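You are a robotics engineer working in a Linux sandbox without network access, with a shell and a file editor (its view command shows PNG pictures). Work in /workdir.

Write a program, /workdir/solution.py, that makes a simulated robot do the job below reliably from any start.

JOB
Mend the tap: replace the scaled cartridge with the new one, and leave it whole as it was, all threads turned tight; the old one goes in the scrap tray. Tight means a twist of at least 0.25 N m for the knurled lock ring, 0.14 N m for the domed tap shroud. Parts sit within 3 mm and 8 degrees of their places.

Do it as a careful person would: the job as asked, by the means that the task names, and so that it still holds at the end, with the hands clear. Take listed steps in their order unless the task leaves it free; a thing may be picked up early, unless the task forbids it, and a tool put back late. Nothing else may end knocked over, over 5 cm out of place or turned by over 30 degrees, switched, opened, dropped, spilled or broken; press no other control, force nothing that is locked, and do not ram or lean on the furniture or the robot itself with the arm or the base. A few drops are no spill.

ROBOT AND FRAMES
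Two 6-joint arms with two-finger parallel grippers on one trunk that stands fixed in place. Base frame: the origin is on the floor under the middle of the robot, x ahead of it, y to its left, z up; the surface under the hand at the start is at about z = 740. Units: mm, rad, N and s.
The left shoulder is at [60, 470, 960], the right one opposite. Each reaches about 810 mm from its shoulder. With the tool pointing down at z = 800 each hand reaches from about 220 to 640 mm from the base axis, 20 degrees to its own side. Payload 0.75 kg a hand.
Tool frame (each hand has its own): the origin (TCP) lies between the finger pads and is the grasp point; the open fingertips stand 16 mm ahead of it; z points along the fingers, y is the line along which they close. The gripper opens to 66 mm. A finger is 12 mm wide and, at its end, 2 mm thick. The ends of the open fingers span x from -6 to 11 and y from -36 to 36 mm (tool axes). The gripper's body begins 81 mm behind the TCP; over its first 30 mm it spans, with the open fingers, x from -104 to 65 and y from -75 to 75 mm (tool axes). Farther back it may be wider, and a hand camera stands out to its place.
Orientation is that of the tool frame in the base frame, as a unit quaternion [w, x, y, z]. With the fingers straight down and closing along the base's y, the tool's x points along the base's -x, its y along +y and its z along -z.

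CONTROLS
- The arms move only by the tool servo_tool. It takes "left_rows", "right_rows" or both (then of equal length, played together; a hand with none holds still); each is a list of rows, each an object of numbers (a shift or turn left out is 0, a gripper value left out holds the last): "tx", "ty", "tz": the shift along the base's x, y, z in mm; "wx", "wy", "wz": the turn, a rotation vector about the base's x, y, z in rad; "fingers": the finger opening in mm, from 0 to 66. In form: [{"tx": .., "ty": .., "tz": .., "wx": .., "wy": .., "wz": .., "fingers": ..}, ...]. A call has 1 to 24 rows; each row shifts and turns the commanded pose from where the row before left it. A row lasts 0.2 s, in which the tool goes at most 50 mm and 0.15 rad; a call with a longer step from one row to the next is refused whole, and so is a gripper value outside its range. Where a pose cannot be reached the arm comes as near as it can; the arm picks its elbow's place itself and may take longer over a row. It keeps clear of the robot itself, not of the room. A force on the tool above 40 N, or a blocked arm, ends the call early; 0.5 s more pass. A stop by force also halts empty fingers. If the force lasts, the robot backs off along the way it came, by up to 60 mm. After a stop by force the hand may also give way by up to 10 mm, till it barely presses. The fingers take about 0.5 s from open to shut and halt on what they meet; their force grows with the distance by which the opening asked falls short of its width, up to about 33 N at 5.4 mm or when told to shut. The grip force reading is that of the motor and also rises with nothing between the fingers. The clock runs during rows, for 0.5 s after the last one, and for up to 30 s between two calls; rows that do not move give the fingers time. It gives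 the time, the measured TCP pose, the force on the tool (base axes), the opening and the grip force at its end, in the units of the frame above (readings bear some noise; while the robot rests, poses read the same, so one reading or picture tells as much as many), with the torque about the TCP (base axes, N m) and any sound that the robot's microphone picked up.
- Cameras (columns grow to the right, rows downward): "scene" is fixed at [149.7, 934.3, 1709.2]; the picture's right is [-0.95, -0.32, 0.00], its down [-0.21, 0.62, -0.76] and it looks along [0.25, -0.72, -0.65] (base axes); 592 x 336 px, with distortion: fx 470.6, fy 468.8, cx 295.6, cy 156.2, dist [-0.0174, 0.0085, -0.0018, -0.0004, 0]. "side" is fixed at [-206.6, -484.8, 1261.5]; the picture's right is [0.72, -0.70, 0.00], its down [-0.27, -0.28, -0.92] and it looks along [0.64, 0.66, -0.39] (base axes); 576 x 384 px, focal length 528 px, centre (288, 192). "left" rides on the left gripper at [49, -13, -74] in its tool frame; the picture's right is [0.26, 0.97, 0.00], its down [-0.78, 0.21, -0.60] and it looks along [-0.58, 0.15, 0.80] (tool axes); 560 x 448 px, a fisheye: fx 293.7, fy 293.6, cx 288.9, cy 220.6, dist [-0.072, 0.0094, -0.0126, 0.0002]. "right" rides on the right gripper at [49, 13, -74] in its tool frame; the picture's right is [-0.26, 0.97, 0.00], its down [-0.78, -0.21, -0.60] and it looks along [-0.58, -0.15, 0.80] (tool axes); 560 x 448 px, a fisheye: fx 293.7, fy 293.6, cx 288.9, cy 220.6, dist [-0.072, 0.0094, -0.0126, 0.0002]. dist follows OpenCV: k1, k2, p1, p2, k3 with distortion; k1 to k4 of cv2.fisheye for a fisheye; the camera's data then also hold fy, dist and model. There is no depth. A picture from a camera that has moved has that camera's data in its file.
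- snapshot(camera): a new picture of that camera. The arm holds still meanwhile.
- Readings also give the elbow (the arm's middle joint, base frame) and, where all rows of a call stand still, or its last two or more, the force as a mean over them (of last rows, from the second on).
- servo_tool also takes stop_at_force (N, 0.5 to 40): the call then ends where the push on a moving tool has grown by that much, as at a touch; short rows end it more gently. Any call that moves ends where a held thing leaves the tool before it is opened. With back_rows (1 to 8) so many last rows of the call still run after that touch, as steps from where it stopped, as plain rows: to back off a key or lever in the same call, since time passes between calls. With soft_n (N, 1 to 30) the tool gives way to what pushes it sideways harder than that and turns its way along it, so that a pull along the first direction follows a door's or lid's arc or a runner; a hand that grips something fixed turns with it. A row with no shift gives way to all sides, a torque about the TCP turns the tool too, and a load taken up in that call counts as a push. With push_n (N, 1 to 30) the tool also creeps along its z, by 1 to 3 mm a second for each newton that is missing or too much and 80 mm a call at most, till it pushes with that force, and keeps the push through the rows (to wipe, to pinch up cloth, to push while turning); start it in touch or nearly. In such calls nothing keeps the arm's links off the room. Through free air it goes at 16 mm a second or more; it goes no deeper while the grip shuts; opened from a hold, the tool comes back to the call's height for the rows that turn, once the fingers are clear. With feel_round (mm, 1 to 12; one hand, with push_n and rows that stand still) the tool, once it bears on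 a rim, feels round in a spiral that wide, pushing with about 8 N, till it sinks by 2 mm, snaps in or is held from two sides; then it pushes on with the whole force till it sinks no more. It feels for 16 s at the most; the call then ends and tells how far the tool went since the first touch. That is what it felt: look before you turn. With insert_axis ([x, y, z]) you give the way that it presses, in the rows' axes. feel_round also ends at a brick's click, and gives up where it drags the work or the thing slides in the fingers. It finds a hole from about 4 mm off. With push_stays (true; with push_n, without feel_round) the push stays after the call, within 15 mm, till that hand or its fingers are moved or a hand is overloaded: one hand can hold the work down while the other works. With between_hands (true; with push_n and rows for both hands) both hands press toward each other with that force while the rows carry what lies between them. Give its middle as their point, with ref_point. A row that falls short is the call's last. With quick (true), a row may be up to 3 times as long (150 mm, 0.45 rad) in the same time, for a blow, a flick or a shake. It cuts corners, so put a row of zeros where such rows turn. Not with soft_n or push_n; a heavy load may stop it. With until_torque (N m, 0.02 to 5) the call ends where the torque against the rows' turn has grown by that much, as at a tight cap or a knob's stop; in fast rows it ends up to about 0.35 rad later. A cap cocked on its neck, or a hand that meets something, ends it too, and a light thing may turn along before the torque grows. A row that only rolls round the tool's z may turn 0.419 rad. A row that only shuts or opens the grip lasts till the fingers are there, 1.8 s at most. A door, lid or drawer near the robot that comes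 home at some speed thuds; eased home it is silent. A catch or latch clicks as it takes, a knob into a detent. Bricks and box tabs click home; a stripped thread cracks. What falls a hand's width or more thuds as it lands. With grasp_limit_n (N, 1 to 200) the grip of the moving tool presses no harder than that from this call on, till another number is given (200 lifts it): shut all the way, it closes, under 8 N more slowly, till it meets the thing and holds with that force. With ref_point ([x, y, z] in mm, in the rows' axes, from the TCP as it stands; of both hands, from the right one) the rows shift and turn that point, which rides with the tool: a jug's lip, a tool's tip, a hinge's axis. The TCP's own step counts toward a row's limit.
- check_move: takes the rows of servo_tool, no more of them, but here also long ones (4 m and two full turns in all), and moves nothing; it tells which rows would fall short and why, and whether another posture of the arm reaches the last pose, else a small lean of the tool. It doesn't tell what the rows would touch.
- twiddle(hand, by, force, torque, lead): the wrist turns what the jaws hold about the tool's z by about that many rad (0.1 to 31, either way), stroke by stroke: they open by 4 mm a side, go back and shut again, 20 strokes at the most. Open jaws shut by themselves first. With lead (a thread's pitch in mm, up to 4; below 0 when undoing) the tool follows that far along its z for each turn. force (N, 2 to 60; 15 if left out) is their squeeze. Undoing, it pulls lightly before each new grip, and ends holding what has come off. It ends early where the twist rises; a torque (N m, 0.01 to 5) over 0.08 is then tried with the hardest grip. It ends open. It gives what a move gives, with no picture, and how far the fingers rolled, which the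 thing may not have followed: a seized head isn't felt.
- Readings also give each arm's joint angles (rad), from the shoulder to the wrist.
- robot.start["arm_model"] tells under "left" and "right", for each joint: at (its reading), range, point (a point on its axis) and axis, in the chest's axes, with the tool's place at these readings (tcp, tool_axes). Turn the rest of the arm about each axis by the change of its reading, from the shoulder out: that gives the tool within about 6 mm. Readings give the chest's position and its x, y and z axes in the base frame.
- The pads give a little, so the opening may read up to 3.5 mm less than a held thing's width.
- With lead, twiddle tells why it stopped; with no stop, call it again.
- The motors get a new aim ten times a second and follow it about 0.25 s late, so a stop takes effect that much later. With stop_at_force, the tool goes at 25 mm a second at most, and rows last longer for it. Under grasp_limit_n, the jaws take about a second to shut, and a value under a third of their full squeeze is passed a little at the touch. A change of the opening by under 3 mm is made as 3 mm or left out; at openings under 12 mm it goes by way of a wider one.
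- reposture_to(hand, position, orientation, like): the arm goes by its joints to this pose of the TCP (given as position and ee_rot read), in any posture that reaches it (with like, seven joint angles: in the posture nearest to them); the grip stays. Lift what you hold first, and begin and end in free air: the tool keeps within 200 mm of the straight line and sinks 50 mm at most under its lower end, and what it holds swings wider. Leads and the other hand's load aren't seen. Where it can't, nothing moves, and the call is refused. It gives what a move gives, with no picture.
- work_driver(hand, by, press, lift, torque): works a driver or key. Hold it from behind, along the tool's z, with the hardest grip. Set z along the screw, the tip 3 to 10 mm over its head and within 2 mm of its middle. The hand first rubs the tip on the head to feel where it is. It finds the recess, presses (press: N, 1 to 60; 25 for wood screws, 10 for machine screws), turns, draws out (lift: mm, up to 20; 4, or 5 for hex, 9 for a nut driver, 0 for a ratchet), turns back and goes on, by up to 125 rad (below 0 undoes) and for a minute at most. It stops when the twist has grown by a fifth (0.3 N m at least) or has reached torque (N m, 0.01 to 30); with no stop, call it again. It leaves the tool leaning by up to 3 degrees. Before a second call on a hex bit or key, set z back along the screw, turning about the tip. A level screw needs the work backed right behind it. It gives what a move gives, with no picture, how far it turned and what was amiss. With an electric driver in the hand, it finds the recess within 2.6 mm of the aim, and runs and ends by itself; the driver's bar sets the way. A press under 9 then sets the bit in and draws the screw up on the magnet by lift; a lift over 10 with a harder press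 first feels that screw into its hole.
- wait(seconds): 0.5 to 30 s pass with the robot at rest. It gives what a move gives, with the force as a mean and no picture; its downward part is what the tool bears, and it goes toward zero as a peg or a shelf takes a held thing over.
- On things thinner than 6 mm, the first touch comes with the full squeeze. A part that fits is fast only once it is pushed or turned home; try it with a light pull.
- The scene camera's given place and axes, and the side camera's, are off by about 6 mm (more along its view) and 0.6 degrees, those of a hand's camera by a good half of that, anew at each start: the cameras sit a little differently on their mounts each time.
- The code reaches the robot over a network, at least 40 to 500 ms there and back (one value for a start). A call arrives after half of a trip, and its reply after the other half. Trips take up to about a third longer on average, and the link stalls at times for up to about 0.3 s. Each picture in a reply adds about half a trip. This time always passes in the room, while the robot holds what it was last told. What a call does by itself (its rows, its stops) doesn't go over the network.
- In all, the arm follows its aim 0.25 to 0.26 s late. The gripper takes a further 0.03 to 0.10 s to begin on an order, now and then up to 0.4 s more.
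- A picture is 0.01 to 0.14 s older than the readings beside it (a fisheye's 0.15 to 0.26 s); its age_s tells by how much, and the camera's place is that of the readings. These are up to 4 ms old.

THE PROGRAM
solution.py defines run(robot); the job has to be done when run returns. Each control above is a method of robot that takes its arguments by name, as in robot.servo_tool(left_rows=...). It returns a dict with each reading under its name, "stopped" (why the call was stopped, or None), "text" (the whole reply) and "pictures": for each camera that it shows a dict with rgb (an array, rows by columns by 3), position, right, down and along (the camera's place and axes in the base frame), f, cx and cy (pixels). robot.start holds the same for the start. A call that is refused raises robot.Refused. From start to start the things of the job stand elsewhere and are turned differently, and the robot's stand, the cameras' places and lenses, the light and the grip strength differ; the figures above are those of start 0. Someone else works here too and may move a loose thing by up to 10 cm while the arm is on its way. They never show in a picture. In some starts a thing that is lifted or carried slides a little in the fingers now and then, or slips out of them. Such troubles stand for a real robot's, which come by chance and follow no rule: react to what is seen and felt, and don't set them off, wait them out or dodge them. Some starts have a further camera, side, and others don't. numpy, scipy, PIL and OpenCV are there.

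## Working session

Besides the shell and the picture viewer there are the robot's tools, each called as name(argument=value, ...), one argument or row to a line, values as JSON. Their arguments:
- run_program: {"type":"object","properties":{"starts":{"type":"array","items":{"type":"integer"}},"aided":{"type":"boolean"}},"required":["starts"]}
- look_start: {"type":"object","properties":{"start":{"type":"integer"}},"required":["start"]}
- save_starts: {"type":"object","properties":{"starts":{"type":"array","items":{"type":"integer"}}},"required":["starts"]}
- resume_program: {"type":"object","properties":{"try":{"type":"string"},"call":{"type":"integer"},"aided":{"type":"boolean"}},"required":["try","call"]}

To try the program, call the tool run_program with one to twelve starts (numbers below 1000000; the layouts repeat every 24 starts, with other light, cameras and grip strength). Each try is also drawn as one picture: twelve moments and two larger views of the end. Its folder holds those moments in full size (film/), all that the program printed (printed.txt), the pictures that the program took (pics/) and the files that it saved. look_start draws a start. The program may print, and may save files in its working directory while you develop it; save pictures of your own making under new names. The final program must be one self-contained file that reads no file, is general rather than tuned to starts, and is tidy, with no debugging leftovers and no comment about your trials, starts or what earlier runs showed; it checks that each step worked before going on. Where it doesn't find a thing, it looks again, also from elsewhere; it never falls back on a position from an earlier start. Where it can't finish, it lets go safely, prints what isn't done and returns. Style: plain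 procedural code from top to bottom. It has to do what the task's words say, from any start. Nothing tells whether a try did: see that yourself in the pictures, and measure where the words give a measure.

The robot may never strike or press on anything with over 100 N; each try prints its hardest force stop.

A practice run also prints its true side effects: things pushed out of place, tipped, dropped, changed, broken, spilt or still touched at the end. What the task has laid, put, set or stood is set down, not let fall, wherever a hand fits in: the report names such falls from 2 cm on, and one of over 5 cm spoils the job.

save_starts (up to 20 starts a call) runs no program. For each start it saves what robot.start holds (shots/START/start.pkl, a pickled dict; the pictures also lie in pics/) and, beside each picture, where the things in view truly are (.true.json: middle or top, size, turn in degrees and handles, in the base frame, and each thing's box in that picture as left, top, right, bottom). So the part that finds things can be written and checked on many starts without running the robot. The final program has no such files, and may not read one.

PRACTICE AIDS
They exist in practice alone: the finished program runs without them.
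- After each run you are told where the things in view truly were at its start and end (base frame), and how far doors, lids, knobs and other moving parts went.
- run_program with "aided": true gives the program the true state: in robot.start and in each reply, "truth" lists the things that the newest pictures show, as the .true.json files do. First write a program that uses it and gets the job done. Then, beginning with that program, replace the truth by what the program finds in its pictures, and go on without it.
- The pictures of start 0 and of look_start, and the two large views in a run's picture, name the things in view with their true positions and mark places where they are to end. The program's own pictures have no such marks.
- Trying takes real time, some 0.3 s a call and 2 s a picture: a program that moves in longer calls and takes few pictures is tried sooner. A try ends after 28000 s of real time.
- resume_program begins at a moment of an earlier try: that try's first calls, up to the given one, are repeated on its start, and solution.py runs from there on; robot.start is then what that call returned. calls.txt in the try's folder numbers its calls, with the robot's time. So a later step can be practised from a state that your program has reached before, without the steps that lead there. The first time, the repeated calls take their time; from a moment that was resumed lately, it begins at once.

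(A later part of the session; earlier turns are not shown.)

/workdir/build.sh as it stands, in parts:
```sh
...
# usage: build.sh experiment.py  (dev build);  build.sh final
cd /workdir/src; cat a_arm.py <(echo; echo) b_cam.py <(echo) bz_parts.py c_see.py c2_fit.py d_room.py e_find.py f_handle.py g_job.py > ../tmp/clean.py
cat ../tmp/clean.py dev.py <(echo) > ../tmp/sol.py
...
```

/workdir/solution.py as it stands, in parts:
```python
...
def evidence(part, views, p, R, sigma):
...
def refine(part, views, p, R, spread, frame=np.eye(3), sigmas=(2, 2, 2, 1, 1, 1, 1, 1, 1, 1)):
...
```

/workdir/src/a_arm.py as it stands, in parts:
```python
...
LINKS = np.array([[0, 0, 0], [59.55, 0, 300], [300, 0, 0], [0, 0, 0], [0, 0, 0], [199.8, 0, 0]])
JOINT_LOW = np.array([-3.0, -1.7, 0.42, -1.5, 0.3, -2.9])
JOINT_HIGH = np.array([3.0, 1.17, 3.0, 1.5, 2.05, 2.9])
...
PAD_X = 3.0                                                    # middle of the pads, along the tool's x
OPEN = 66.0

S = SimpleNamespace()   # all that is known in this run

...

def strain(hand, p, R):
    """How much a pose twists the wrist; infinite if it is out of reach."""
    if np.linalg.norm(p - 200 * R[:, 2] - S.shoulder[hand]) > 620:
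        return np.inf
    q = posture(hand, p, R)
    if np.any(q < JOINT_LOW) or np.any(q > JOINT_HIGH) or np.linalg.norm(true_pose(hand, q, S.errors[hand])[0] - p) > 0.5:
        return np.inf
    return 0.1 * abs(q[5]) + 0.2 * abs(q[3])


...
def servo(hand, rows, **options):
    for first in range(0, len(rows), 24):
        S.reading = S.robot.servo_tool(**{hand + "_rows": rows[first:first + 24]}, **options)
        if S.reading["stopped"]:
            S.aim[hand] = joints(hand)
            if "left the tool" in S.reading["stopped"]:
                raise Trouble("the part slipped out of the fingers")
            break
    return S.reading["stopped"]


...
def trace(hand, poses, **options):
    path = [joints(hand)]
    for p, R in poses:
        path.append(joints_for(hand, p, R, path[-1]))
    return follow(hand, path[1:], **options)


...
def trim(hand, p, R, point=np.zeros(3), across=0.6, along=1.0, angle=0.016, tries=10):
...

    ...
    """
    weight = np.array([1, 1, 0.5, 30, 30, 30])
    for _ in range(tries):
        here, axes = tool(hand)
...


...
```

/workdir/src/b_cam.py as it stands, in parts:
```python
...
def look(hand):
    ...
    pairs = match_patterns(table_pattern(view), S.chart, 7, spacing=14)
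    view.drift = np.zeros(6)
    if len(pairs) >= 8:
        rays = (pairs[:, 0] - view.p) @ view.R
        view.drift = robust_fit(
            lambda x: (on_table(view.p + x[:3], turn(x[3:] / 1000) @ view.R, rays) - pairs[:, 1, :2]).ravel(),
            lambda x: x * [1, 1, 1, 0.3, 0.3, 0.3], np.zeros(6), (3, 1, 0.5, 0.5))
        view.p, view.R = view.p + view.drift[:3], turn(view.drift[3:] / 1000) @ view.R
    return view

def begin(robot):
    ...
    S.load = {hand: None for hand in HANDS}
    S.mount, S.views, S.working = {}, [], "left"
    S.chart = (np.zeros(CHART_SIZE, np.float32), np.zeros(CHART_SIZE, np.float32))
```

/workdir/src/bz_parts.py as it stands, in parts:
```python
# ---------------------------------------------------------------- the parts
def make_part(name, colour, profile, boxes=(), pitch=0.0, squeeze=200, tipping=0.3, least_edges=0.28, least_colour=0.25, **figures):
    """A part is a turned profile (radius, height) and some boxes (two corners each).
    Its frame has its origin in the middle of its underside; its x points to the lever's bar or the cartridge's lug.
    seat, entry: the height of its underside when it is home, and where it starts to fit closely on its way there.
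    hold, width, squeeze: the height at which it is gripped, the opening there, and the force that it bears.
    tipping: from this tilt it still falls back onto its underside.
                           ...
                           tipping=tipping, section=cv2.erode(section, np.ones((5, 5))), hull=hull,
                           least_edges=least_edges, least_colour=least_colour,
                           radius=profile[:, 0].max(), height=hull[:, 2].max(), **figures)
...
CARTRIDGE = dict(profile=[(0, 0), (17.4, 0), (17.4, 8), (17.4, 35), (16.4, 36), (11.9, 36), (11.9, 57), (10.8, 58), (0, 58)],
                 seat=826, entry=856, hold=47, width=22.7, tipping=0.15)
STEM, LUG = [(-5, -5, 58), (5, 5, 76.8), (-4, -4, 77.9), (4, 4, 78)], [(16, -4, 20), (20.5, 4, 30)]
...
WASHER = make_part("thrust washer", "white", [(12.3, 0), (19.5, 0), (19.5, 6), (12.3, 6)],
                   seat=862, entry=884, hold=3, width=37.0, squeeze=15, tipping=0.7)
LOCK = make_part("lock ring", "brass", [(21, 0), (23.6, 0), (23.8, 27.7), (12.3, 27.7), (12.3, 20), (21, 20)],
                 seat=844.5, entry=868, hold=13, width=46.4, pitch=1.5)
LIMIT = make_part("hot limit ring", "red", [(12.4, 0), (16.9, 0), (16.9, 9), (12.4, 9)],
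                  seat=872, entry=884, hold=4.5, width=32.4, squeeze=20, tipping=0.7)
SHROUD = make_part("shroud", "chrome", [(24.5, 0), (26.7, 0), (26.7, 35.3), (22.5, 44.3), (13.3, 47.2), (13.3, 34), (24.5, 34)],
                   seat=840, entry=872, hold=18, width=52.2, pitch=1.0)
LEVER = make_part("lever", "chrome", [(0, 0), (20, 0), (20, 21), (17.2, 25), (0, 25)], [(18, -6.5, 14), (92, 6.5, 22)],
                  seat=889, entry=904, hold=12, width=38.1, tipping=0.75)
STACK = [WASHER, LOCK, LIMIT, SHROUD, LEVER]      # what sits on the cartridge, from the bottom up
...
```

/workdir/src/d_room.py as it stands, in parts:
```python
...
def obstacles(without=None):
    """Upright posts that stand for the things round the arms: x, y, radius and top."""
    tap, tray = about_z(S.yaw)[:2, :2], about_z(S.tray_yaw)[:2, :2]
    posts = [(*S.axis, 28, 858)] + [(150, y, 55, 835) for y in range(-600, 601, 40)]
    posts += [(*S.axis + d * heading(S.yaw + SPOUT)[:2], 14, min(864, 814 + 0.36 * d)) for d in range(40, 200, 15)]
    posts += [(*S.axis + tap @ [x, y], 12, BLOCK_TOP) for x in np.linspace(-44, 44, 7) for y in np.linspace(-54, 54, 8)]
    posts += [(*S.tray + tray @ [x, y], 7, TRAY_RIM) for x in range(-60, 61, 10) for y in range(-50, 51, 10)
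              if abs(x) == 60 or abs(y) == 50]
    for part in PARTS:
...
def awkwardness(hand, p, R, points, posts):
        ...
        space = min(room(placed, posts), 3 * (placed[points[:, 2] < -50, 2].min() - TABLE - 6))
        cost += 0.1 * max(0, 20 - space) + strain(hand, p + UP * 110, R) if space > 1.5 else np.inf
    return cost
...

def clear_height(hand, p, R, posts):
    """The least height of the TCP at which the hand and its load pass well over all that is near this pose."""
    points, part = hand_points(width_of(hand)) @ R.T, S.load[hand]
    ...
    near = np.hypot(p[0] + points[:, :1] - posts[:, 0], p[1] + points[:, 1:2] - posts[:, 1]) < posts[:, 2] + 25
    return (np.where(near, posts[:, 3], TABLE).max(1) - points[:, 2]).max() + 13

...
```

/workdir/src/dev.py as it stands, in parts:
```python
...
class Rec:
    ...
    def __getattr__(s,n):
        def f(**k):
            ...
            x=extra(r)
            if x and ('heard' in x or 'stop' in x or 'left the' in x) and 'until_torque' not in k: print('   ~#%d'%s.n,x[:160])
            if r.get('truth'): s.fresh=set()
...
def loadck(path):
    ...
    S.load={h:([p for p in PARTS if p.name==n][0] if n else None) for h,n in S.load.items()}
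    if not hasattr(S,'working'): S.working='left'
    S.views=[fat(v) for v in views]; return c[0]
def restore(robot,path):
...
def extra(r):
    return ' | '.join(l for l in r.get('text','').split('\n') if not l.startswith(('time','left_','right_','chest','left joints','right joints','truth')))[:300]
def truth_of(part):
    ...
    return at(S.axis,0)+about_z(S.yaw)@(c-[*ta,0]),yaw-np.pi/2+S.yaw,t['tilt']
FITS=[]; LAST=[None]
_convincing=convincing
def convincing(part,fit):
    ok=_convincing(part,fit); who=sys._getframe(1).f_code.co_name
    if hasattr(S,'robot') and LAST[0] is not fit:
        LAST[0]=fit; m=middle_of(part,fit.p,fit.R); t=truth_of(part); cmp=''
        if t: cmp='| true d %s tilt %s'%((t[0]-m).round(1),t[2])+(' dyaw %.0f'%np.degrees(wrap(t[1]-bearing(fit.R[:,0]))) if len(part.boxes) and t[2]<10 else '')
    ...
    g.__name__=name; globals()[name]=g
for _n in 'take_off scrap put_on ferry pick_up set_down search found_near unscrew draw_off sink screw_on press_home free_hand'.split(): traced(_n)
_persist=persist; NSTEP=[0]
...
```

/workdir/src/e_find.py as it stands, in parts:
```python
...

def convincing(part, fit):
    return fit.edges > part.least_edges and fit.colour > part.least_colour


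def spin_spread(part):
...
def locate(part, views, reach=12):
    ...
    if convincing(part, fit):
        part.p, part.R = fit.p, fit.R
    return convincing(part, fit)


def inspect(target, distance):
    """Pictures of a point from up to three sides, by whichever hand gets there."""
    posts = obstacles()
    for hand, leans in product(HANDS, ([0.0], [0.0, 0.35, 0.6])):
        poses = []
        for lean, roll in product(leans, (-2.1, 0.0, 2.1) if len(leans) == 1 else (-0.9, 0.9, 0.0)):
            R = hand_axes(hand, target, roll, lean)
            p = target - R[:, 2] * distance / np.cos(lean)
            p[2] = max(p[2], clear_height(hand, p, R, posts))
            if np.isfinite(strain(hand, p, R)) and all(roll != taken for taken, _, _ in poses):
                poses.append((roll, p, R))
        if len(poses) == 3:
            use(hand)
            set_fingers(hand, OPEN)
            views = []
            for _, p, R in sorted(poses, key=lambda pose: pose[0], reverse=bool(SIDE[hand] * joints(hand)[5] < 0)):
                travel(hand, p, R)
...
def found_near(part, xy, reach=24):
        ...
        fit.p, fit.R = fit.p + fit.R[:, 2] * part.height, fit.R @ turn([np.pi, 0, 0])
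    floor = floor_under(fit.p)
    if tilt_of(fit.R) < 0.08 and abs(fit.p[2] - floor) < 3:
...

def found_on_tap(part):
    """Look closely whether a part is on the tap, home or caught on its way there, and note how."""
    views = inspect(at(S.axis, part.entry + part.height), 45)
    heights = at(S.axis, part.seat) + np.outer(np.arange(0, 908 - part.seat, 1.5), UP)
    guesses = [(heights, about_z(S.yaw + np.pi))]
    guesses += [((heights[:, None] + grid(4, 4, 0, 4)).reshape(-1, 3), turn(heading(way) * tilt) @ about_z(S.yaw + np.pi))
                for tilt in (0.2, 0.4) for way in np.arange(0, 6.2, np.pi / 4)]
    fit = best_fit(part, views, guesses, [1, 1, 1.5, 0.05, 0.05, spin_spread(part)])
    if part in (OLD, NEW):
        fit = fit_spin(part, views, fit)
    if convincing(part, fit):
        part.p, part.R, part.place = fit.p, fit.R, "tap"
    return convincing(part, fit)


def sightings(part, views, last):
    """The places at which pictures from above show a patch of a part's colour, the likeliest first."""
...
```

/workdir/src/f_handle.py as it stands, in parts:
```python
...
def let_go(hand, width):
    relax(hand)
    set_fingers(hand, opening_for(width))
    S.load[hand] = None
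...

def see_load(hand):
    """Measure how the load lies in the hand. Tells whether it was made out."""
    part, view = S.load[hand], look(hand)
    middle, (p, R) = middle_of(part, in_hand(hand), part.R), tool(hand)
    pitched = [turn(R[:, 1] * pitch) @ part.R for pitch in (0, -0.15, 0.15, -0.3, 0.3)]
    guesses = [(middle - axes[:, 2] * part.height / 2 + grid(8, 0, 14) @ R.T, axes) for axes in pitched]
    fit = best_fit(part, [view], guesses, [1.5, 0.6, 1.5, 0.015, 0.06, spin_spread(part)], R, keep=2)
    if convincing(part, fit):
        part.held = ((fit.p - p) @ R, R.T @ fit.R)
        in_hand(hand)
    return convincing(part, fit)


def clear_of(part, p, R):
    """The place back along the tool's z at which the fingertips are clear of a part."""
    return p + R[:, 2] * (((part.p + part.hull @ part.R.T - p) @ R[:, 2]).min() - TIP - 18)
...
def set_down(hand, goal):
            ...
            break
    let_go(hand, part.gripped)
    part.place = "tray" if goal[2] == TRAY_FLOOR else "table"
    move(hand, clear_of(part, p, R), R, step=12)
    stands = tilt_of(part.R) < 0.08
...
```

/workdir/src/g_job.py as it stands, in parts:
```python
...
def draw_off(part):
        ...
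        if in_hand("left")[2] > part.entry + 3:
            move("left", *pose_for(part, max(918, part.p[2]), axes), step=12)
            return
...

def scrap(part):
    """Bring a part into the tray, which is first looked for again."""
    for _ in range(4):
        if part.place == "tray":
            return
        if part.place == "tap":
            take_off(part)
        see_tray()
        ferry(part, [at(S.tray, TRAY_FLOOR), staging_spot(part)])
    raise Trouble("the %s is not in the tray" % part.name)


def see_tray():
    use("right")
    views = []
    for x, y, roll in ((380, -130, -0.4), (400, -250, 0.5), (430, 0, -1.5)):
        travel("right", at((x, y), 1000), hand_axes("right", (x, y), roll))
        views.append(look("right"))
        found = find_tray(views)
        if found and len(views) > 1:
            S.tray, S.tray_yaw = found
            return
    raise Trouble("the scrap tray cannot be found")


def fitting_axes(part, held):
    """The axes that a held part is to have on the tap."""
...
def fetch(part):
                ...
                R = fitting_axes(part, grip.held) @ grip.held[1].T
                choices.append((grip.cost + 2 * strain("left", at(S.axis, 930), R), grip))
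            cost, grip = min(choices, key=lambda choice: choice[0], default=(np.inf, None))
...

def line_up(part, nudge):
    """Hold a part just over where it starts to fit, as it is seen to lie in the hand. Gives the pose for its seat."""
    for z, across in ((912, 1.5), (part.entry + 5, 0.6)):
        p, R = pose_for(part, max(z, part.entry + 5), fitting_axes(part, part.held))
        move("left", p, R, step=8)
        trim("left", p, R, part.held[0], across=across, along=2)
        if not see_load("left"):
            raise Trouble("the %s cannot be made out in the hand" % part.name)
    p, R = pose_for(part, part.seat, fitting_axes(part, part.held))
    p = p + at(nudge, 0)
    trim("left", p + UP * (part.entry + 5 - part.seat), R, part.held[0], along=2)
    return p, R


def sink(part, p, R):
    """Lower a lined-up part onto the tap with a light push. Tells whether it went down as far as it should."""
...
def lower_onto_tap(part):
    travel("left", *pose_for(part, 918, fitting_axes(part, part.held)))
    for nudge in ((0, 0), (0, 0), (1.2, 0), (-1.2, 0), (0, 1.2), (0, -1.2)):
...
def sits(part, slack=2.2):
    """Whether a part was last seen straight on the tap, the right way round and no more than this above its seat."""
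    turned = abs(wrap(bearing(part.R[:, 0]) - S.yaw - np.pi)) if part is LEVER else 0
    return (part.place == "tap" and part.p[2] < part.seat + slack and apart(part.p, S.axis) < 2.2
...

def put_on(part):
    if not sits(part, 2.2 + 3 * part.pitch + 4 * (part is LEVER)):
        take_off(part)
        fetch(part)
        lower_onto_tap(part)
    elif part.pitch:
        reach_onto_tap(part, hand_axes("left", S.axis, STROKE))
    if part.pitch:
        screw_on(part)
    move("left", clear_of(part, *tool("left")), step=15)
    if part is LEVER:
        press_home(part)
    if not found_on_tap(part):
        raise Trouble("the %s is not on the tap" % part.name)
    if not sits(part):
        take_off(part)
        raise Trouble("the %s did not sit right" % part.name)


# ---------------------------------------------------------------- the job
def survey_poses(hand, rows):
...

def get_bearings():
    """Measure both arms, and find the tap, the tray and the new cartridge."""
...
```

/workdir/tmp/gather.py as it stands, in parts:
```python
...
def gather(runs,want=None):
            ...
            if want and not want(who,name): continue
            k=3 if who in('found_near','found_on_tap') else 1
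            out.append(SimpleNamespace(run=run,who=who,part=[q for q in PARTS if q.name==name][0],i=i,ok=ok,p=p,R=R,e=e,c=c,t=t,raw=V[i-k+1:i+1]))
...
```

```bash
cd /workdir/tmp; cat > t16.py <<'E'
from gather import *
import sys
def fits(part,views):
    facing=about_z(S.yaw+np.pi)
    heights = at(S.axis, part.seat) + np.outer(np.arange(0, 908 - part.seat, 1.5), UP)
    spins=np.arange(-0.6,0.61,0.1) if part is LEVER else [0]
    a=best_fit(part,views,[(heights,about_z(s)@facing) for s in spins],[0.7,0.7,1.2,0.012,0.012,spin_spread(part)],keep=2)
    guesses = [((heights[:, None] + grid(4, 4, 0, 4)).reshape(-1, 3), turn(heading(way) * tilt) @ facing) for tilt in (0.2, 0.4) for way in np.arange(0, 6.2, np.pi / 4)]
    b=best_fit(part, views, guesses, [1, 1, 1.5, 0.05, 0.05, spin_spread(part)])
    return a,b
def f(part,x): return 'e %.2f c %.2f d %-18s t%4.1f yaw %3.0f'%(x.edges,x.colour,(x.p-at(S.axis,part.seat)).round(1),np.degrees(tilt_of(x.R)),np.degrees(wrap(bearing(x.R[:,0])-S.yaw-np.pi)))
order=[NEW,*STACK]
for run in sys.argv[1:]:
    loadck('/workdir/runs/%s/ck_s1.pkl'%run); n=0
    for g in gather([run],lambda w,n:w=='found_on_tap'):
        if g.part is LEVER:
            n+=1
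            if n>3 and run[-2:]!='22': continue
        views=[fat(d) for d in g.raw]; a,b=fits(g.part,views)
        print(run[9:],g.i,g.part.name[:8],'true',g.t and ((g.t[0]-at(S.axis,g.part.seat+g.part.height/2)).round(1),g.t[2]),'|',f(g.part,a),'|',f(g.part,b))
        if g.part in order[:-1]:
            nx=order[order.index(g.part)+1]; a,b=fits(nx,views); print('        absent',nx.name[:8],'|',f(nx,a),'|',f(nx,b))
E
(python3 t16.py 026_start0 026_start19 > o1.txt &  python3 t16.py 026_start3 026_start22 > o2.txt; wait); cat o1.txt o2.txt
```

```text
0 95 new cart true (array([ 0.5, -0. ,  0. ]), 0) | e 0.43 c 0.84 d [ 0.2 -0.5 -0.2]   t 0.2 yaw  -0 | e 0.29 c 0.75 d [3.6 2.4 3.2]      t 7.6 yaw   1
        absent thrust w | e 0.37 c 0.05 d [ 0.2 -0.3 12.3]   t 0.1 yaw   0 | e 0.35 c 0.06 d [ 0.6 -0.4 17.3]   t 9.7 yaw   0
0 101 thrust w true (array([0., 0., 0.]), 0) | e 0.40 c 0.43 d [-0.1  0.   0.6]   t 0.2 yaw   0 | e 0.38 c 0.43 d [-0.5  0.4  0.5]   t11.7 yaw   0
        absent lock rin | e 0.26 c 0.16 d [-0.1  0.4 14.5]   t 0.0 yaw  -0 | e 0.25 c 0.26 d [ 3.2 -0.  -0.1]   t 9.8 yaw  -1
0 109 lock rin true (array([ 0. ,  0. , -0.4]), 0) | e 0.46 c 0.84 d [-0.1 -0.2  0.5]   t 0.1 yaw   0 | e 0.39 c 0.83 d [ 2.4 -2.5  1.4]   t 7.5 yaw   0
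        absent hot limi | e 0.41 c 0.00 d [-0.1 -0.1  6.2]   t 0.1 yaw   0 | e 0.43 c 0.00 d [-0.1  0.4  7. ]   t11.0 yaw   0
0 115 hot limi true (array([ 1. , -1. , -0.5]), 0) | e 0.44 c 0.52 d [ 0.3 -0.9  1.1]   t 0.1 yaw  -0 | e 0.42 c 0.52 d [-0.7 -1.   1.9]   t 7.1 yaw  -0
        absent shroud | e 0.21 c 0.04 d [ 0.1 -0.2  2.2]   t 0.3 yaw   0 | e 0.24 c 0.04 d [-3.1 -3.5 -1.7]   t 7.9 yaw  -0
19 31 new cart true (array([ 0.5, -0. ,  1. ]), 1) | e 0.43 c 0.80 d [ 0.  -0.4  1. ]   t 0.2 yaw  -0 | e 0.41 c 0.80 d [ 0.6 -0.4  2.5]   t 1.1 yaw   0
        absent thrust w | e 0.34 c 0.04 d [-0.  -0.3 12.5]   t 0.1 yaw   0 | e 0.33 c 0.04 d [-0.5 -0.7 14. ]   t 9.1 yaw  -0
19 45 thrust w true (array([-0., -1.,  0.]), 0) | e 0.38 c 0.37 d [ 0.3 -0.8 -0.6]   t 0.1 yaw   0 | e 0.37 c 0.38 d [-0.  -0.4 -0.5]   t10.5 yaw   0
        absent lock rin | e 0.24 c 0.17 d [ 0.1 -1.1 11. ]   t 0.4 yaw  -0 | e 0.26 c 0.26 d [-0.  -0.2 -0.4]   t 9.9 yaw  -0
19 51 lock rin true (array([ 0. ,  0. , -0.4]), 0) | e 0.41 c 0.82 d [-0.2 -0.2  0.2]   t 0.1 yaw  -0 | e 0.37 c 0.81 d [-0.5  2.7  0.8]   t 6.6 yaw  -0
        absent hot limi | e 0.41 c 0.00 d [-0.4  0.1  5.7]   t 0.1 yaw   0 | e 0.42 c 0.00 d [-0.2  0.7  5.6]   t11.2 yaw   0
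19 57 hot limi true (array([ 0. ,  0. , -0.5]), 0) | e 0.45 c 0.50 d [-0.2 -0.4  1. ]   t 0.1 yaw  -0 | e 0.43 c 0.52 d [-0.3  0.4  0.8]   t 7.0 yaw  -0
        absent shroud | e 0.22 c 0.05 d [-0.1 -0.2  1.9]   t 0.2 yaw  -0 | e 0.25 c 0.04 d [ 0.8 -0.2 -2.5]   t 7.0 yaw  -0
19 63 shroud true (array([0. , 0. , 0.4]), 0) | e 0.56 c 0.64 d [-0.1 -0.3 -0. ]   t 0.1 yaw   0 | e 0.55 c 0.64 d [ 1.  -1.9 -0.1]   t 2.9 yaw   0
        absent lever | e 0.06 c 0.32 d [ 0.7  1.3 -1.2]   t 0.1 yaw -35 | e 0.09 c 0.32 d [-1.4  3.7 -1.4]   t20.2 yaw  -1
19 69 lever true (array([-0. ,  0.4,  0.5]), 0) | e 0.40 c 0.94 d [-0.1 -0.2  0.2]   t 0.3 yaw  -1 | e 0.41 c 0.93 d [-0.1 -4.5  0.6]   t 9.9 yaw  -3
19 81 lever true (array([-0. ,  0.4,  0.5]), 0) | e 0.40 c 0.94 d [-0.  -0.3  0.2]   t 0.2 yaw  -1 | e 0.41 c 0.93 d [-0.1 -4.3  0.4]   t 9.4 yaw  -3
19 93 lever true (array([0. , 0. , 0.5]), 0) | e 0.40 c 0.94 d [-0.2 -0.2 -0.3]   t 0.1 yaw   0 | e 0.42 c 0.93 d [-0.3 -4.6  0.2]   t10.4 yaw  -1
3 31 new cart true (array([ 0.5, -0.1,  3. ]), 0) | e 0.44 c 0.84 d [ 0.2 -0.3  1.9]   t 0.2 yaw  -2 | e 0.42 c 0.84 d [-0.3 -0.   1.3]   t 0.9 yaw  -1
        absent thrust w | e 0.35 c 0.06 d [ 0.5 -0.2 13.4]   t 0.1 yaw   0 | e 0.35 c 0.05 d [ 0.3 -0.4 13.1]   t10.1 yaw  -0
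3 37 thrust w true (array([0., 0., 3.]), 0) | e 0.40 c 0.40 d [ 0.1 -0.2  0.9]   t 0.0 yaw   0 | e 0.38 c 0.40 d [-0.3  0.2  1.4]   t 8.5 yaw   0
        absent lock rin | e 0.26 c 0.15 d [-0.1 -0.1 14. ]   t 0.2 yaw   0 | e 0.26 c 0.23 d [ 3.5 -0.3 -0.6]   t11.1 yaw  -0
3 43 lock rin true (array([ 0. ,  0. , -0.4]), 0) | e 0.46 c 0.83 d [ 0.1 -0.3  0.5]   t 0.1 yaw   0 | e 0.40 c 0.82 d [ 2.8 -3.1  1.8]   t 8.2 yaw   0
        absent hot limi | e 0.45 c 0.00 d [ 0.  -0.3  6.3]   t 0.1 yaw  -0 | e 0.46 c 0.00 d [0.1 0.2 6.7]      t11.1 yaw  -0
3 49 hot limi true (array([ 0. ,  0. , -0.5]), 0) | e 0.46 c 0.53 d [-0.  -0.4  0.8]   t 0.1 yaw  -0 | e 0.46 c 0.51 d [1.1 0.4 3. ]      t 9.0 yaw  -0
        absent shroud | e 0.25 c 0.05 d [-0.3 -0.3  3.1]   t 0.1 yaw  -0 | e 0.29 c 0.04 d [-3.3 -2.4 -1.7]   t 5.7 yaw  -0
3 55 shroud true (array([0. , 0. , 0.4]), 0) | e 0.58 c 0.67 d [ 0.1 -0.3 -0.1]   t 0.0 yaw  -0 | e 0.57 c 0.67 d [-0.3  0.7  0. ]   t 1.5 yaw  -0
        absent lever | e 0.07 c 0.33 d [ 0.6  1.3 -0.2]   t 0.1 yaw -28 | e 0.09 c 0.36 d [-0.5  0.9 -0.9]   t22.7 yaw   2
3 61 lever true (array([ 0. , -0.6,  0.5]), 0) | e 0.41 c 0.92 d [ 0.2 -0.3 -0.4]   t 0.1 yaw  -0 | e 0.42 c 0.91 d [-2.2 -1.5 -0.7]   t 6.1 yaw  -1
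3 72 lever true (array([-0. ,  0.3,  0.5]), 0) | e 0.40 c 0.93 d [ 0.  -0.1  0.2]   t 0.1 yaw   3 | e 0.43 c 0.92 d [ 0.4 -4.8  0.5]   t10.4 yaw  -0
3 86 lever true (array([-0. , -0.4,  0.5]), 0) | e 0.41 c 0.93 d [-0.  -0.3 -0.3]   t 0.1 yaw   2 | e 0.43 c 0.92 d [-2.1 -3.2 -0.5]   t 8.4 yaw   1
22 55 new cart true (array([ 0.5, -0. ,  5. ]), 0) | e 0.40 c 0.76 d [ 0.4 -0.1  4.3]   t 0.3 yaw  -0 | e 0.22 c 0.77 d [ 7.7 -0.2  6.8]   t13.5 yaw  -1
        absent thrust w | e 0.23 c 0.00 d [-0.4  0.4 -2.5]   t 0.0 yaw   0 | e 0.26 c 0.00 d [ 0.3  0.4 -3.5]   t12.8 yaw   0
22 82 new cart true (array([ 0.5, -1. ,  6. ]), 1) | e 0.41 c 0.77 d [ 0.2 -0.2  5.3]   t 0.3 yaw  -0 | e 0.22 c 0.78 d [ 7.3 -0.2  8. ]   t13.4 yaw  -0
        absent thrust w | e 0.23 c 0.00 d [-0.5  0.5 -2.8]   t 0.0 yaw  -0 | e 0.28 c 0.00 d [-0.1 -0.3 -3.7]   t13.1 yaw   1
22 96 new cart true (array([-1.5, -0.1,  7. ]), 2) | e 0.38 c 0.77 d [-0.4 -0.1  6. ]   t 1.0 yaw  -2 | e 0.24 c 0.79 d [ 3.2 -1.5 14.4]   t 8.5 yaw   0
        absent thrust w | e 0.24 c 0.00 d [-0.6  0.7 -2.1]   t 0.1 yaw  -0 | e 0.27 c 0.00 d [-0.7  0.8 -2.3]   t11.4 yaw   1
22 110 new cart true (array([ 0.5, -1. ,  1. ]), 2) | e 0.39 c 0.73 d [0.2 0.  0.5]      t 1.0 yaw  -1 | e 0.22 c 0.71 d [ 0.4 -6.1  4.1]   t12.4 yaw   1
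        absent thrust w | e 0.22 c 0.01 d [ 0.4  0.3 -0.3]   t 0.0 yaw   0 | e 0.25 c 0.00 d [ 0.3  0.5 -2.7]   t13.0 yaw   0
22 132 thrust w true (array([ 1., -1.,  1.]), 2) | e 0.39 c 0.36 d [ 0.8 -0.6 -0.2]   t 0.1 yaw  -0 | e 0.38 c 0.36 d [ 0.6 -0.3  0.1]   t 8.5 yaw   0
        absent lock rin | e 0.24 c 0.14 d [-0.5  0.1 13.5]   t 0.0 yaw  -0 | e 0.26 c 0.25 d [-0.3  0.2 -0.9]   t10.0 yaw   1
22 138 lock rin true (array([ 0. ,  0. , -0.4]), 0) | e 0.45 c 0.82 d [-0.1 -0.   0.5]   t 0.1 yaw  -0 | e 0.39 c 0.81 d [ 2.8 -0.7  0.9]   t 6.6 yaw   0
        absent hot limi | e 0.43 c 0.00 d [-0.4 -0.1  5.4]   t 0.1 yaw  -0 | e 0.41 c 0.00 d [-0.4  0.2  6.3]   t 9.4 yaw  -0
22 144 hot limi true (array([ 0. ,  0. , -0.5]), 0) | e 0.46 c 0.55 d [-0.1 -0.7  1. ]   t 0.0 yaw  -0 | e 0.44 c 0.56 d [ 0.5 -0.7  0.9]   t 6.9 yaw   0
        absent shroud | e 0.23 c 0.05 d [-0.3  0.1  6. ]   t 0.4 yaw   0 | e 0.27 c 0.03 d [-3.9 -1.4 -2.6]   t 7.3 yaw   0
22 152 shroud true (array([0. , 0. , 0.4]), 0) | e 0.42 c 0.47 d [ 0.1  0.  -0.1]   t 0.3 yaw   0 | e 0.41 c 0.47 d [ 0.5 -1.   0.2]   t 1.9 yaw  -0
        absent lever | e 0.09 c 0.11 d [-0.  -0.5 16.9]   t 0.2 yaw  16 | e 0.06 c 0.29 d [-4.1  0.6 -1.2]   t 9.3 yaw   2
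22 158 lever true (array([ 0.4, -0.5,  1.5]), 0) | e 0.44 c 0.81 d [-0.1 -0.1  1.5]   t 0.1 yaw -21 | e 0.26 c 0.67 d [ 5.   0.2 -0.5]   t12.7 yaw  -5
22 161 lever true (array([ 0.4, -0.5,  1.5]), 0) | e 0.48 c 0.76 d [ 0.1 -0.5  1.5]   t 0.2 yaw -21 | e 0.36 c 0.76 d [ 4.7 -0.1  0.9]   t12.7 yaw  -7
22 165 lever true (array([ 0.4, -0.5,  1.5]), 0) | e 0.50 c 0.81 d [ 0.2 -0.   1.5]   t 0.2 yaw -21 | e 0.31 c 0.56 d [0.8 0.  1.5]      t 1.7 yaw  -1
22 168 lever true (array([-0.4,  0.1, -2.5]), 5) | e 0.45 c 0.85 d [-0.3 -0.2 -0.2]   t 2.0 yaw -22 | e 0.30 c 0.60 d [ 1.4 -0.1  0. ]   t 6.2 yaw   1
```

```bash
cd /workdir; cat > tmp/ed.py <<'E'
def ed(f,*pairs):
    p='/workdir/src/'+f; s=open(p).read()
    for a,b in zip(pairs[::2],pairs[1::2]):
        assert s.count(a)==1,(f,s.count(a),a[:70]); s=s.replace(a,b)
    open(p,'w').write(s)
def fn(f,name,new):
    import re
    p='/workdir/src/'+f; s=open(p).read()
    m=re.search(r'^def %s\(.*?(?=^\S|\Z)'%name,s[:],re.S|re.M)
    i=s.index('\ndef %s('%name)+1; m=re.search(r'^\S',s[s.index('\n',i)+1:],re.M); j=s.index('\n',i)+1+m.start() if m else len(s)
    open(p,'w').write(s[:i]+(new.strip('\n')+'\n\n\n' if new.strip() else '')+s[j:])
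E
cat > tmp/e1.py <<'E'
from ed import *
ed('a_arm.py','JOINT_LOW = np.array([-3.0, -1.7, 0.42,','JOINT_LOW = np.array([-3.0, -1.7, 0.40,',
'OPEN = 66.0\n','OPEN = 66.0\nREACH = 597.0                                                  # from shoulder to wrist, with the elbow still bent\n',
'''def strain(hand, p, R):
    """How much a pose twists the wrist; infinite if it is out of reach."""
    if np.linalg.norm(p - 200 * R[:, 2] - S.shoulder[hand]) > 620:
        return np.inf
''','''def stretch(hand, p, R):
    return np.linalg.norm(p - 200 * R[:, 2] - S.shoulder[hand])


def within_reach(hand, p, R, point=np.zeros(3)):
    """A pose, leant about a point of the tool as far as it takes for the wrist to get there."""
    pivot, hinge = p + R @ point, heading(outward(hand, p) - np.pi / 2)
    for _ in range(150):
        if stretch(hand, p, R) < REACH:
            break
        R = turn(0.004 * hinge) @ R
        p = pivot - R @ point
    return p, R


def strain(hand, p, R):
    """How much a pose twists the wrist and stretches the arm; infinite if it is out of reach."""
    if stretch(hand, p, R) > REACH:
        return np.inf
''',
'    return 0.1 * abs(q[5]) + 0.2 * abs(q[3])','    return 0.1 * abs(q[5]) + 0.2 * abs(q[3]) + 0.01 * max(0, stretch(hand, p, R) - 550)',
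'''        S.reading = S.robot.servo_tool(**{hand + "_rows": rows[first:first + 24]}, **options)
''','''        try:
            S.reading = S.robot.servo_tool(**{hand + "_rows": rows[first:first + 24]}, **options)
        except S.robot.Refused:
            relax(hand)
            raise Trouble("a move was refused")
        S.snapped |= "snap" in S.reading["text"]
''',
'''    path = [joints(hand)]
    for p, R in poses:
        path.append(joints_for(hand, p, R, path[-1]))
''','''    path, pivot = [joints(hand)], S.load[hand].held[0] if S.load[hand] else np.zeros(3)
    for p, R in poses:
        path.append(joints_for(hand, *within_reach(hand, p, R, pivot), path[-1]))
''',
'''    weight = np.array([1, 1, 0.5, 30, 30, 30])
''','''    (p, R), weight = within_reach(hand, p, R, point), np.array([1, 1, 0.5, 30, 30, 30])
''','            relax(hand)\n            raise Trouble("a move','            S.aim[hand] = joints(hand)\n            raise Trouble("a move')
ed('b_cam.py','''    view.drift = np.zeros(6)
''','','''        view.drift = robust_fit(''','''        drift = robust_fit(''','view.p + view.drift[:3], turn(view.drift[3:] / 1000)','view.p + drift[:3], turn(drift[3:] / 1000)',
'S.mount, S.views, S.working = {}, [], "left"','S.mount, S.views, S.working, S.tray, S.snapped = {}, [], "left", None, False')
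ed('bz_parts.py','squeeze=200, tipping=0.3, least_edges=0.28, least_colour=0.25, **figures','squeeze=200, tipping=0.3, clear=918, least_colour=0.5, **figures',
'''    seat, entry: the height of its underside when it is home, and where it starts to fit closely on its way there.
''','''    seat, entry, clear: the height of its underside when it is home, where it starts to fit closely, and clear of the tap.
    least_colour: so much of it shows its colour at least.
''','least_edges=least_edges, least_colour=least_colour,','clear=clear, least_colour=least_colour,',
'seat=826, entry=856, hold=47','seat=826, entry=856, clear=872, hold=47',
'squeeze=15, tipping=0.7)','squeeze=15, tipping=0.7, least_colour=0.2)','squeeze=20, tipping=0.7)','squeeze=20, tipping=0.7, least_colour=0.25)',
'width=52.2, pitch=1.0)','width=52.2, pitch=1.0, least_colour=0.22)','width=38.1, tipping=0.75)','width=38.1, tipping=0.75, least_colour=0.45)',
'(12.3, 27.7), (12.3, 20), (21, 20)]','(12.3, 27.7), (12.3, 23.5), (21, 23.5)]')
fn('c_see.py','floor_under','''
def lies_on(xy, middle, yaw, half):
    return np.all(abs((at(xy, 0) - at(middle, 0)) @ about_z(yaw))[:2] < half)


def floor_under(xy):
    """The height of the block, the tray's floor or the table."""
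    if lies_on(xy, S.axis, S.yaw, BLOCK_HALF):
        return BLOCK_TOP
    return TRAY_FLOOR if S.tray and lies_on(xy, *S.tray, TRAY_HALF) else TABLE
''')
ed('d_room.py','    tap, tray = about_z(S.yaw)[:2, :2], about_z(S.tray_yaw)[:2, :2]\n','',
'S.axis + tap @ [x, y], 12,','S.axis + about_z(S.yaw)[:2, :2] @ [x, y], 12,',
'''    posts += [(*S.tray + tray @ [x, y], 7, TRAY_RIM) for x in range(-60, 61, 10) for y in range(-50, 51, 10)
              if abs(x) == 60 or abs(y) == 50]''','''    if S.tray:
        rim = [(x, y) for x in range(-60, 61, 10) for y in range(-50, 51, 10) if abs(x) == 60 or abs(y) == 50]
        posts += [(*S.tray[0] + about_z(S.tray[1])[:2, :2] @ point, 7, TRAY_RIM) for point in rim]''',
'+ strain(hand, p + UP * 110, R) if','+ strain(hand, *within_reach(hand, p + UP * 110, R)) if',
'''def clear_height(hand, p, R, posts):
    """The least height of the TCP at which the hand and its load pass well over all that is near this pose."""''','''def clear_height(hand, p, R, posts):
    """The least height of the TCP at which the hand and its load pass well over all that is or may be near this pose."""''',
'np.where(near, posts[:, 3], TABLE).max(1)','np.maximum((near * posts[:, 3]).max(1), TABLE + NEW.height)')
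fn('e_find.py','convincing','''
def convincing(part, fit):
    return fit.edges > 0.28 and fit.colour > part.least_colour
''')
fn('e_find.py','inspect','''
def inspect(target, distance):
    """Pictures of a point from three sides, by the hand that gets there better."""
    hand = min(HANDS, key=lambda hand: max(580, apart(target, S.shoulder[hand])))
    target = target + heading(outward(hand, target)) * max(0, 260 - apart(target, S.shoulder[hand]))
    use(hand)
    set_fingers(hand, OPEN)
    posts, views = obstacles(), []
    for roll in (-2.1, 0.0, 2.1) if SIDE[hand] * joints(hand)[5] >= 0 else (2.1, 0.0, -2.1):
        p, R = within_reach(hand, target + UP * distance, hand_axes(hand, target, roll), UP * distance)
        p[2] = max(p[2], clear_height(hand, p, R, posts))
        if np.isfinite(strain(hand, *within_reach(hand, p, R))):
            travel(hand, p, R)
            views.append(look(hand))
    return views
''')
fn('e_find.py','found_on_tap','''
def found_on_tap(part):
    """Look closely whether a part is on the tap, straight or caught askew, and note how."""
    views, facing = inspect(at(S.axis, part.entry + part.height), 45), about_z(S.yaw + np.pi)
    heights = at(S.axis, part.seat) + np.outer(np.arange(0, 908 - part.seat, 1.5), UP)
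    spins = np.arange(-np.pi, np.pi, 0.1) if part is LEVER else np.arange(-0.8, 0.8, 0.1) if part in (OLD, NEW) else [0]
    straight = best_fit(part, views, [(heights, about_z(spin) @ facing) for spin in spins],
                        [0.7, 0.7, 1.2, 0.012, 0.012, spin_spread(part)], keep=2)
    places = (heights[:, None] + grid(4, 4, 0, 4)).reshape(-1, 3)
    guesses = [(places, turn(heading(way) * tilt) @ straight.R) for tilt in (0.2, 0.4) for way in np.arange(0, 6.2, np.pi / 4)]
    askew = best_fit(part, views, guesses, [1, 1, 1.5, 0.05, 0.05, spin_spread(part)])
    fit = askew if askew.edges > straight.edges + 0.05 else straight
    if convincing(part, fit):
        part.p, part.R, part.place = fit.p, fit.R, "tap"
    return convincing(part, fit)
''')
fn('f_handle.py','see_load','''
def see_load(hand):
    """Measure how the load lies in the hand. A slide is believed only if it explains the picture clearly better."""
    part, view = S.load[hand], look(hand)
    middle, (p, R) = middle_of(part, in_hand(hand), part.R), tool(hand)
    loose = [1.5, 0.6, 1.5, 0.015, 0.06, spin_spread(part)]
    pitched = [turn(R[:, 1] * pitch) @ part.R for pitch in np.arange(-0.6, 0.61, 0.15)]
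    guesses = [(middle - axes[:, 2] * part.height / 2 + grid(8, 0, 14) @ R.T, axes) for axes in pitched]
    fit = refine(part, [view], part.p, part.R, [0.8, 0.6, 0.5, 0.01, 0.02, spin_spread(part)], R)
    for slid in refine(part, [view], part.p, part.R, loose, R), best_fit(part, [view], guesses, loose, R, keep=5):
        fit = slid if slid.edges > fit.edges + 0.025 else fit
    if made_out(part, fit):
        part.held = ((fit.p - p) @ R, R.T @ fit.R)
        in_hand(hand)
''')
ed('f_handle.py','def see_load(hand):','''def made_out(part, fit):
    return fit.edges > 0.25


def see_load(hand):''',
'''            break
    let_go(hand, part.gripped)
''','''            break
    if tool(hand)[0][2] > p[2] + 6:
        raise Trouble("something is in the way of the %s" % part.name)
    let_go(hand, part.gripped)
''','''    part.place = "tray" if goal[2] == TRAY_FLOOR else "table"
''','''    part.place = "table"
''')
ed('e_find.py','''    part.p, part.R = fit.p, fit.R
    part.place = "tray" if floor_under(middle_of(part, fit.p, fit.R)) == TRAY_FLOOR else "table"
''','''    part.p, part.R, part.place = fit.p, fit.R, "table"
''')
ed('g_job.py','max(918, part.p[2])','max(part.clear, part.p[2])','pose_for(part, 918, fitting','pose_for(part, part.clear, fitting',
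'2 * strain("left", at(S.axis, 930), R)','2 * strain("left", at(S.axis, 880), R)',
'S.tray, S.tray_yaw = found','S.tray = found')
fn('g_job.py','scrap','''
def scrap(part):
    """Bring a part into the tray, which is looked for anew before and after each move."""
    take_off(part)
    for _ in range(4):
        see_tray()
        if lies_on(middle_of(part, part.p, part.R), *S.tray, TRAY_HALF - 12):
            return
        ferry(part, [at(S.tray[0], TRAY_FLOOR), staging_spot(part)])
    raise Trouble("the %s is not in the tray" % part.name)
''')
fn('g_job.py','see_tray','''
def see_tray():
    use("right")
    set_fingers("right", OPEN)
    views = []
    for x, y, roll in [(380, -130, -0.4), (400, -250, 0.5), (430, 0, -1.5), *LOOKOUTS["right"]]:
        travel("right", at((x, y), 1000), hand_axes("right", (x, y), roll))
        views.append(look("right"))
        found = find_tray(views)
        if found and len(views) > 1:
            S.tray = found
            return
    raise Trouble("the scrap tray cannot be found")
''')
fn('g_job.py','line_up','''
def line_up(part, nudge):
    """Hold a part just over where it starts to fit, as it is seen to lie in the hand. Gives the pose for its seat."""
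    for z, across in ((part.clear - 4, 1.5), (part.entry + 5, 0.6)):
        p, R = pose_for(part, z, fitting_axes(part, part.held))
        move("left", p, R, step=8)
        trim("left", p, R, part.held[0], across=across, along=2)
        see_load("left")
        if part.held[1][2, 2] > -np.cos(0.2):
            raise Trouble("the %s has turned in the fingers" % part.name)
    p, R = pose_for(part, part.seat, fitting_axes(part, part.held))
    p = p + at(nudge, 0)
    trim("left", p + UP * (part.entry + 5 - part.seat), R, part.held[0], along=2)
    return p, R
''')
fn('g_job.py','press_home','''
def press_home(part, force):
    """Press on the top of a part with the shut fingertips, till it snaps in or bears about this force.

    The arm gives about a mm for each N.
    """
    R = about_z(S.yaw) @ DOWN
    p = at(S.axis, part.seat + part.height + TIP) - R @ [PAD_X, 0, 0]
    travel("left", p + UP * 30, R)
    set_fingers("left", 0, grasp_limit_n=15)
    trim("left", p + UP * 15, R, np.array([PAD_X, 0, TIP]))
    for depth in range(0, force + 1, 6):
        if S.snapped or move("left", p - UP * depth, R, step=3, rest=2, free=False):
            break
    relax("left")
    move("left", p + UP * 30, R, step=12)
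''')
fn('g_job.py','put_on','''
def put_on(part):
    if not sits(part, {NEW.name: 9, LEVER.name: 6}.get(part.name, 2.2 + 3 * part.pitch)):
        take_off(part)
        fetch(part)
        S.snapped = False
        lower_onto_tap(part)
    elif part.pitch:
        reach_onto_tap(part, hand_axes("left", S.axis, STROKE))
    if part.pitch:
        screw_on(part)
    move("left", clear_of(part, *tool("left")), step=15)
    if part in (NEW, LEVER):
        press_home(part, 42 if part is LEVER else 30)
    if not found_on_tap(part):
        raise Trouble("the %s is not on the tap" % part.name)
    if not sits(part) or part is LEVER and not S.snapped:
        take_off(part)
        raise Trouble("the %s did not sit right" % part.name)
''')
ed('g_job.py','turned = abs(wrap(bearing(part.R[:, 0]) - S.yaw - np.pi)) if part is LEVER else 0','turned = abs(wrap(bearing(part.R[:, 0]) - S.yaw - np.pi)) if part in (NEW, LEVER) else 0')
fn('g_job.py','get_bearings','''
def survey_for(what, find, rounds):
    """Survey with the left hand, round after round, till a thing is found."""
    for rows in rounds:
        survey("left", survey_poses("left", rows))
        found = find()
        if found is not None:
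            return found
    raise Trouble("%s cannot be found" % what)


def measure_tap():
    finish_survey("left")
    return find_tap(S.views, find_block(S.views))


def get_bearings():
    """Measure both arms, and find the tap, the tray and the new cartridge."""
    for hand in HANDS:
        set_fingers(hand, OPEN)
    move("right", HOME["right"], hand_axes("right", HOME["right"]))
    block = survey_for("the tap", lambda: find_block(S.views), [
        [(380, 260, 1050, 0.3, 0), (380, 170, 1050, 0.3, 0), (400, 70, 1030, 0.1, 0.1), (430, 140, 1000, -0.7, 0)],
        [(420, 220, 1020, -1.5, 0), (450, 300, 1020, -0.8, 0), (400, 120, 1020, 1.2, 0)]])
    S.axis, yaw = survey_for("the tap's axis", measure_tap, [
        [(*block, 965, roll, 0) for roll in (-0.5, 0.7, 2.0)]
        + [(420, 330, 960, 1.0, 0), (370, 400, 880, 0, 0), (400, 440, 880, -1.2, 0.25)],
        [(400, 400, 990, 0, 0)] + [(*block, 990, roll, 0) for roll in (-2.2, -1.2, 0.1, 1.4)]])
    S.yaw = max((yaw, yaw + np.pi), key=lambda yaw: evidence(LEVER, S.views, at(S.axis, LEVER.seat), about_z(yaw + np.pi), 2)[0, 0])
    move("left", HOME["left"], hand_axes("left", HOME["left"]))
    survey("right", survey_poses("right", [(360, 170, 1040, 0.3, 0), (380, 70, 1030, 0.1, 0.1), (430, 140, 1000, -0.7, 0),
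                                           (430, 120, 950, 0.8, 0), (440, 130, 950, 2.0, 0), (440, 110, 900, 0, 0.3),
                                           (360, 100, 880, -0.3, 0), (380, 300, 880, -1.2, 0.25)]))
    finish_survey("right")
    move("right", HOME["right"], hand_axes("right", HOME["right"]))
    for part in PARTS:
        part.p, part.R, part.place = at(S.axis, part.seat), about_z(S.yaw + np.pi), "lost" if part is NEW else "tap"
    S.tray = find_tray(S.views)
    if not S.tray:
        see_tray()
    NEW.p = at([*sightings(NEW, S.views, S.axis), S.axis][0], TABLE)
    search(NEW)
''')
fn('g_job.py','run','''
def withdraw():
    """Put down what is still held and take the hand out of the way."""
    for step in (free_hand, stow):
        try:
            step(S.working)
        except Trouble as trouble:
            print("While withdrawing: %s." % trouble)


def run(robot):
    steps = [(take_off, part) for part in [*STACK[::-1], OLD]] + [(scrap, OLD)] + [(put_on, part) for part in [NEW, *STACK]]
    begin(robot)
    try:
        get_bearings()
    except Trouble as trouble:
        print("Nothing is done: %s." % trouble)
        return
    try:
        while steps:
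            persist(*steps[0])
            steps.pop(0)
        stow(S.working)
        print("The tap is mended.")
    except Trouble as trouble:
        print("Giving up: %s." % trouble)
        withdraw()
    for step, part in steps:
        print("Not done: %s the %s." % (step.__name__.replace("_", " "), part.name))
''')
ed('dev.py','''FITS=[]; LAST=[None]
_convincing=convincing
def convincing(part,fit):
    ok=_convincing(part,fit); who=sys._getframe(1).f_code.co_name
''','''FITS=[]; LAST=[None]
_convincing=convincing; _made_out=made_out
def made_out(part,fit): return convincing(part,fit,_made_out)
def convincing(part,fit,test=None):
    ok=(test or _convincing)(part,fit); who=sys._getframe(2 if test else 1).f_code.co_name
''',"    if not hasattr(S,'working'): S.working='left'\n","    if not isinstance(S.tray,tuple): S.tray=(S.tray,S.tray_yaw)\n    S.snapped=False\n",
"if not l.startswith(('time','left_','right_','chest','left joints','right joints','truth')))[:300]","if not l.startswith(('time','left_','right_','chest','left joints','right joints','truth','stops so far')))[:300]",
"('heard' in x or 'stop' in x or 'left the' in x)","('heard' in x or 'stop' in x or 'left the' in x or 'out of reach' in x)")
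E
cd tmp; python3 e1.py; cd ..; ./build.sh; python3 -c "
import ast;ast.parse(open('solution.py').read())"; grep -n '"tray"\|tray_yaw\|least_edges' src/*.py; grep -n "def finish_survey" -A 18 src/b_cam.py | tail -8
```

```text
src/dev.py:50:    if not isinstance(S.tray,tuple): S.tray=(S.tray,S.tray_yaw)
206-            raise Trouble("the %s arm could not be measured against the table" % hand)
207-    for view in views:
208-        add_to_chart(view)
209-
210-
211-def add_to_chart(view):
212-    pattern, weight = table_pattern(view)
213-    total = S.chart[1] + weight
```

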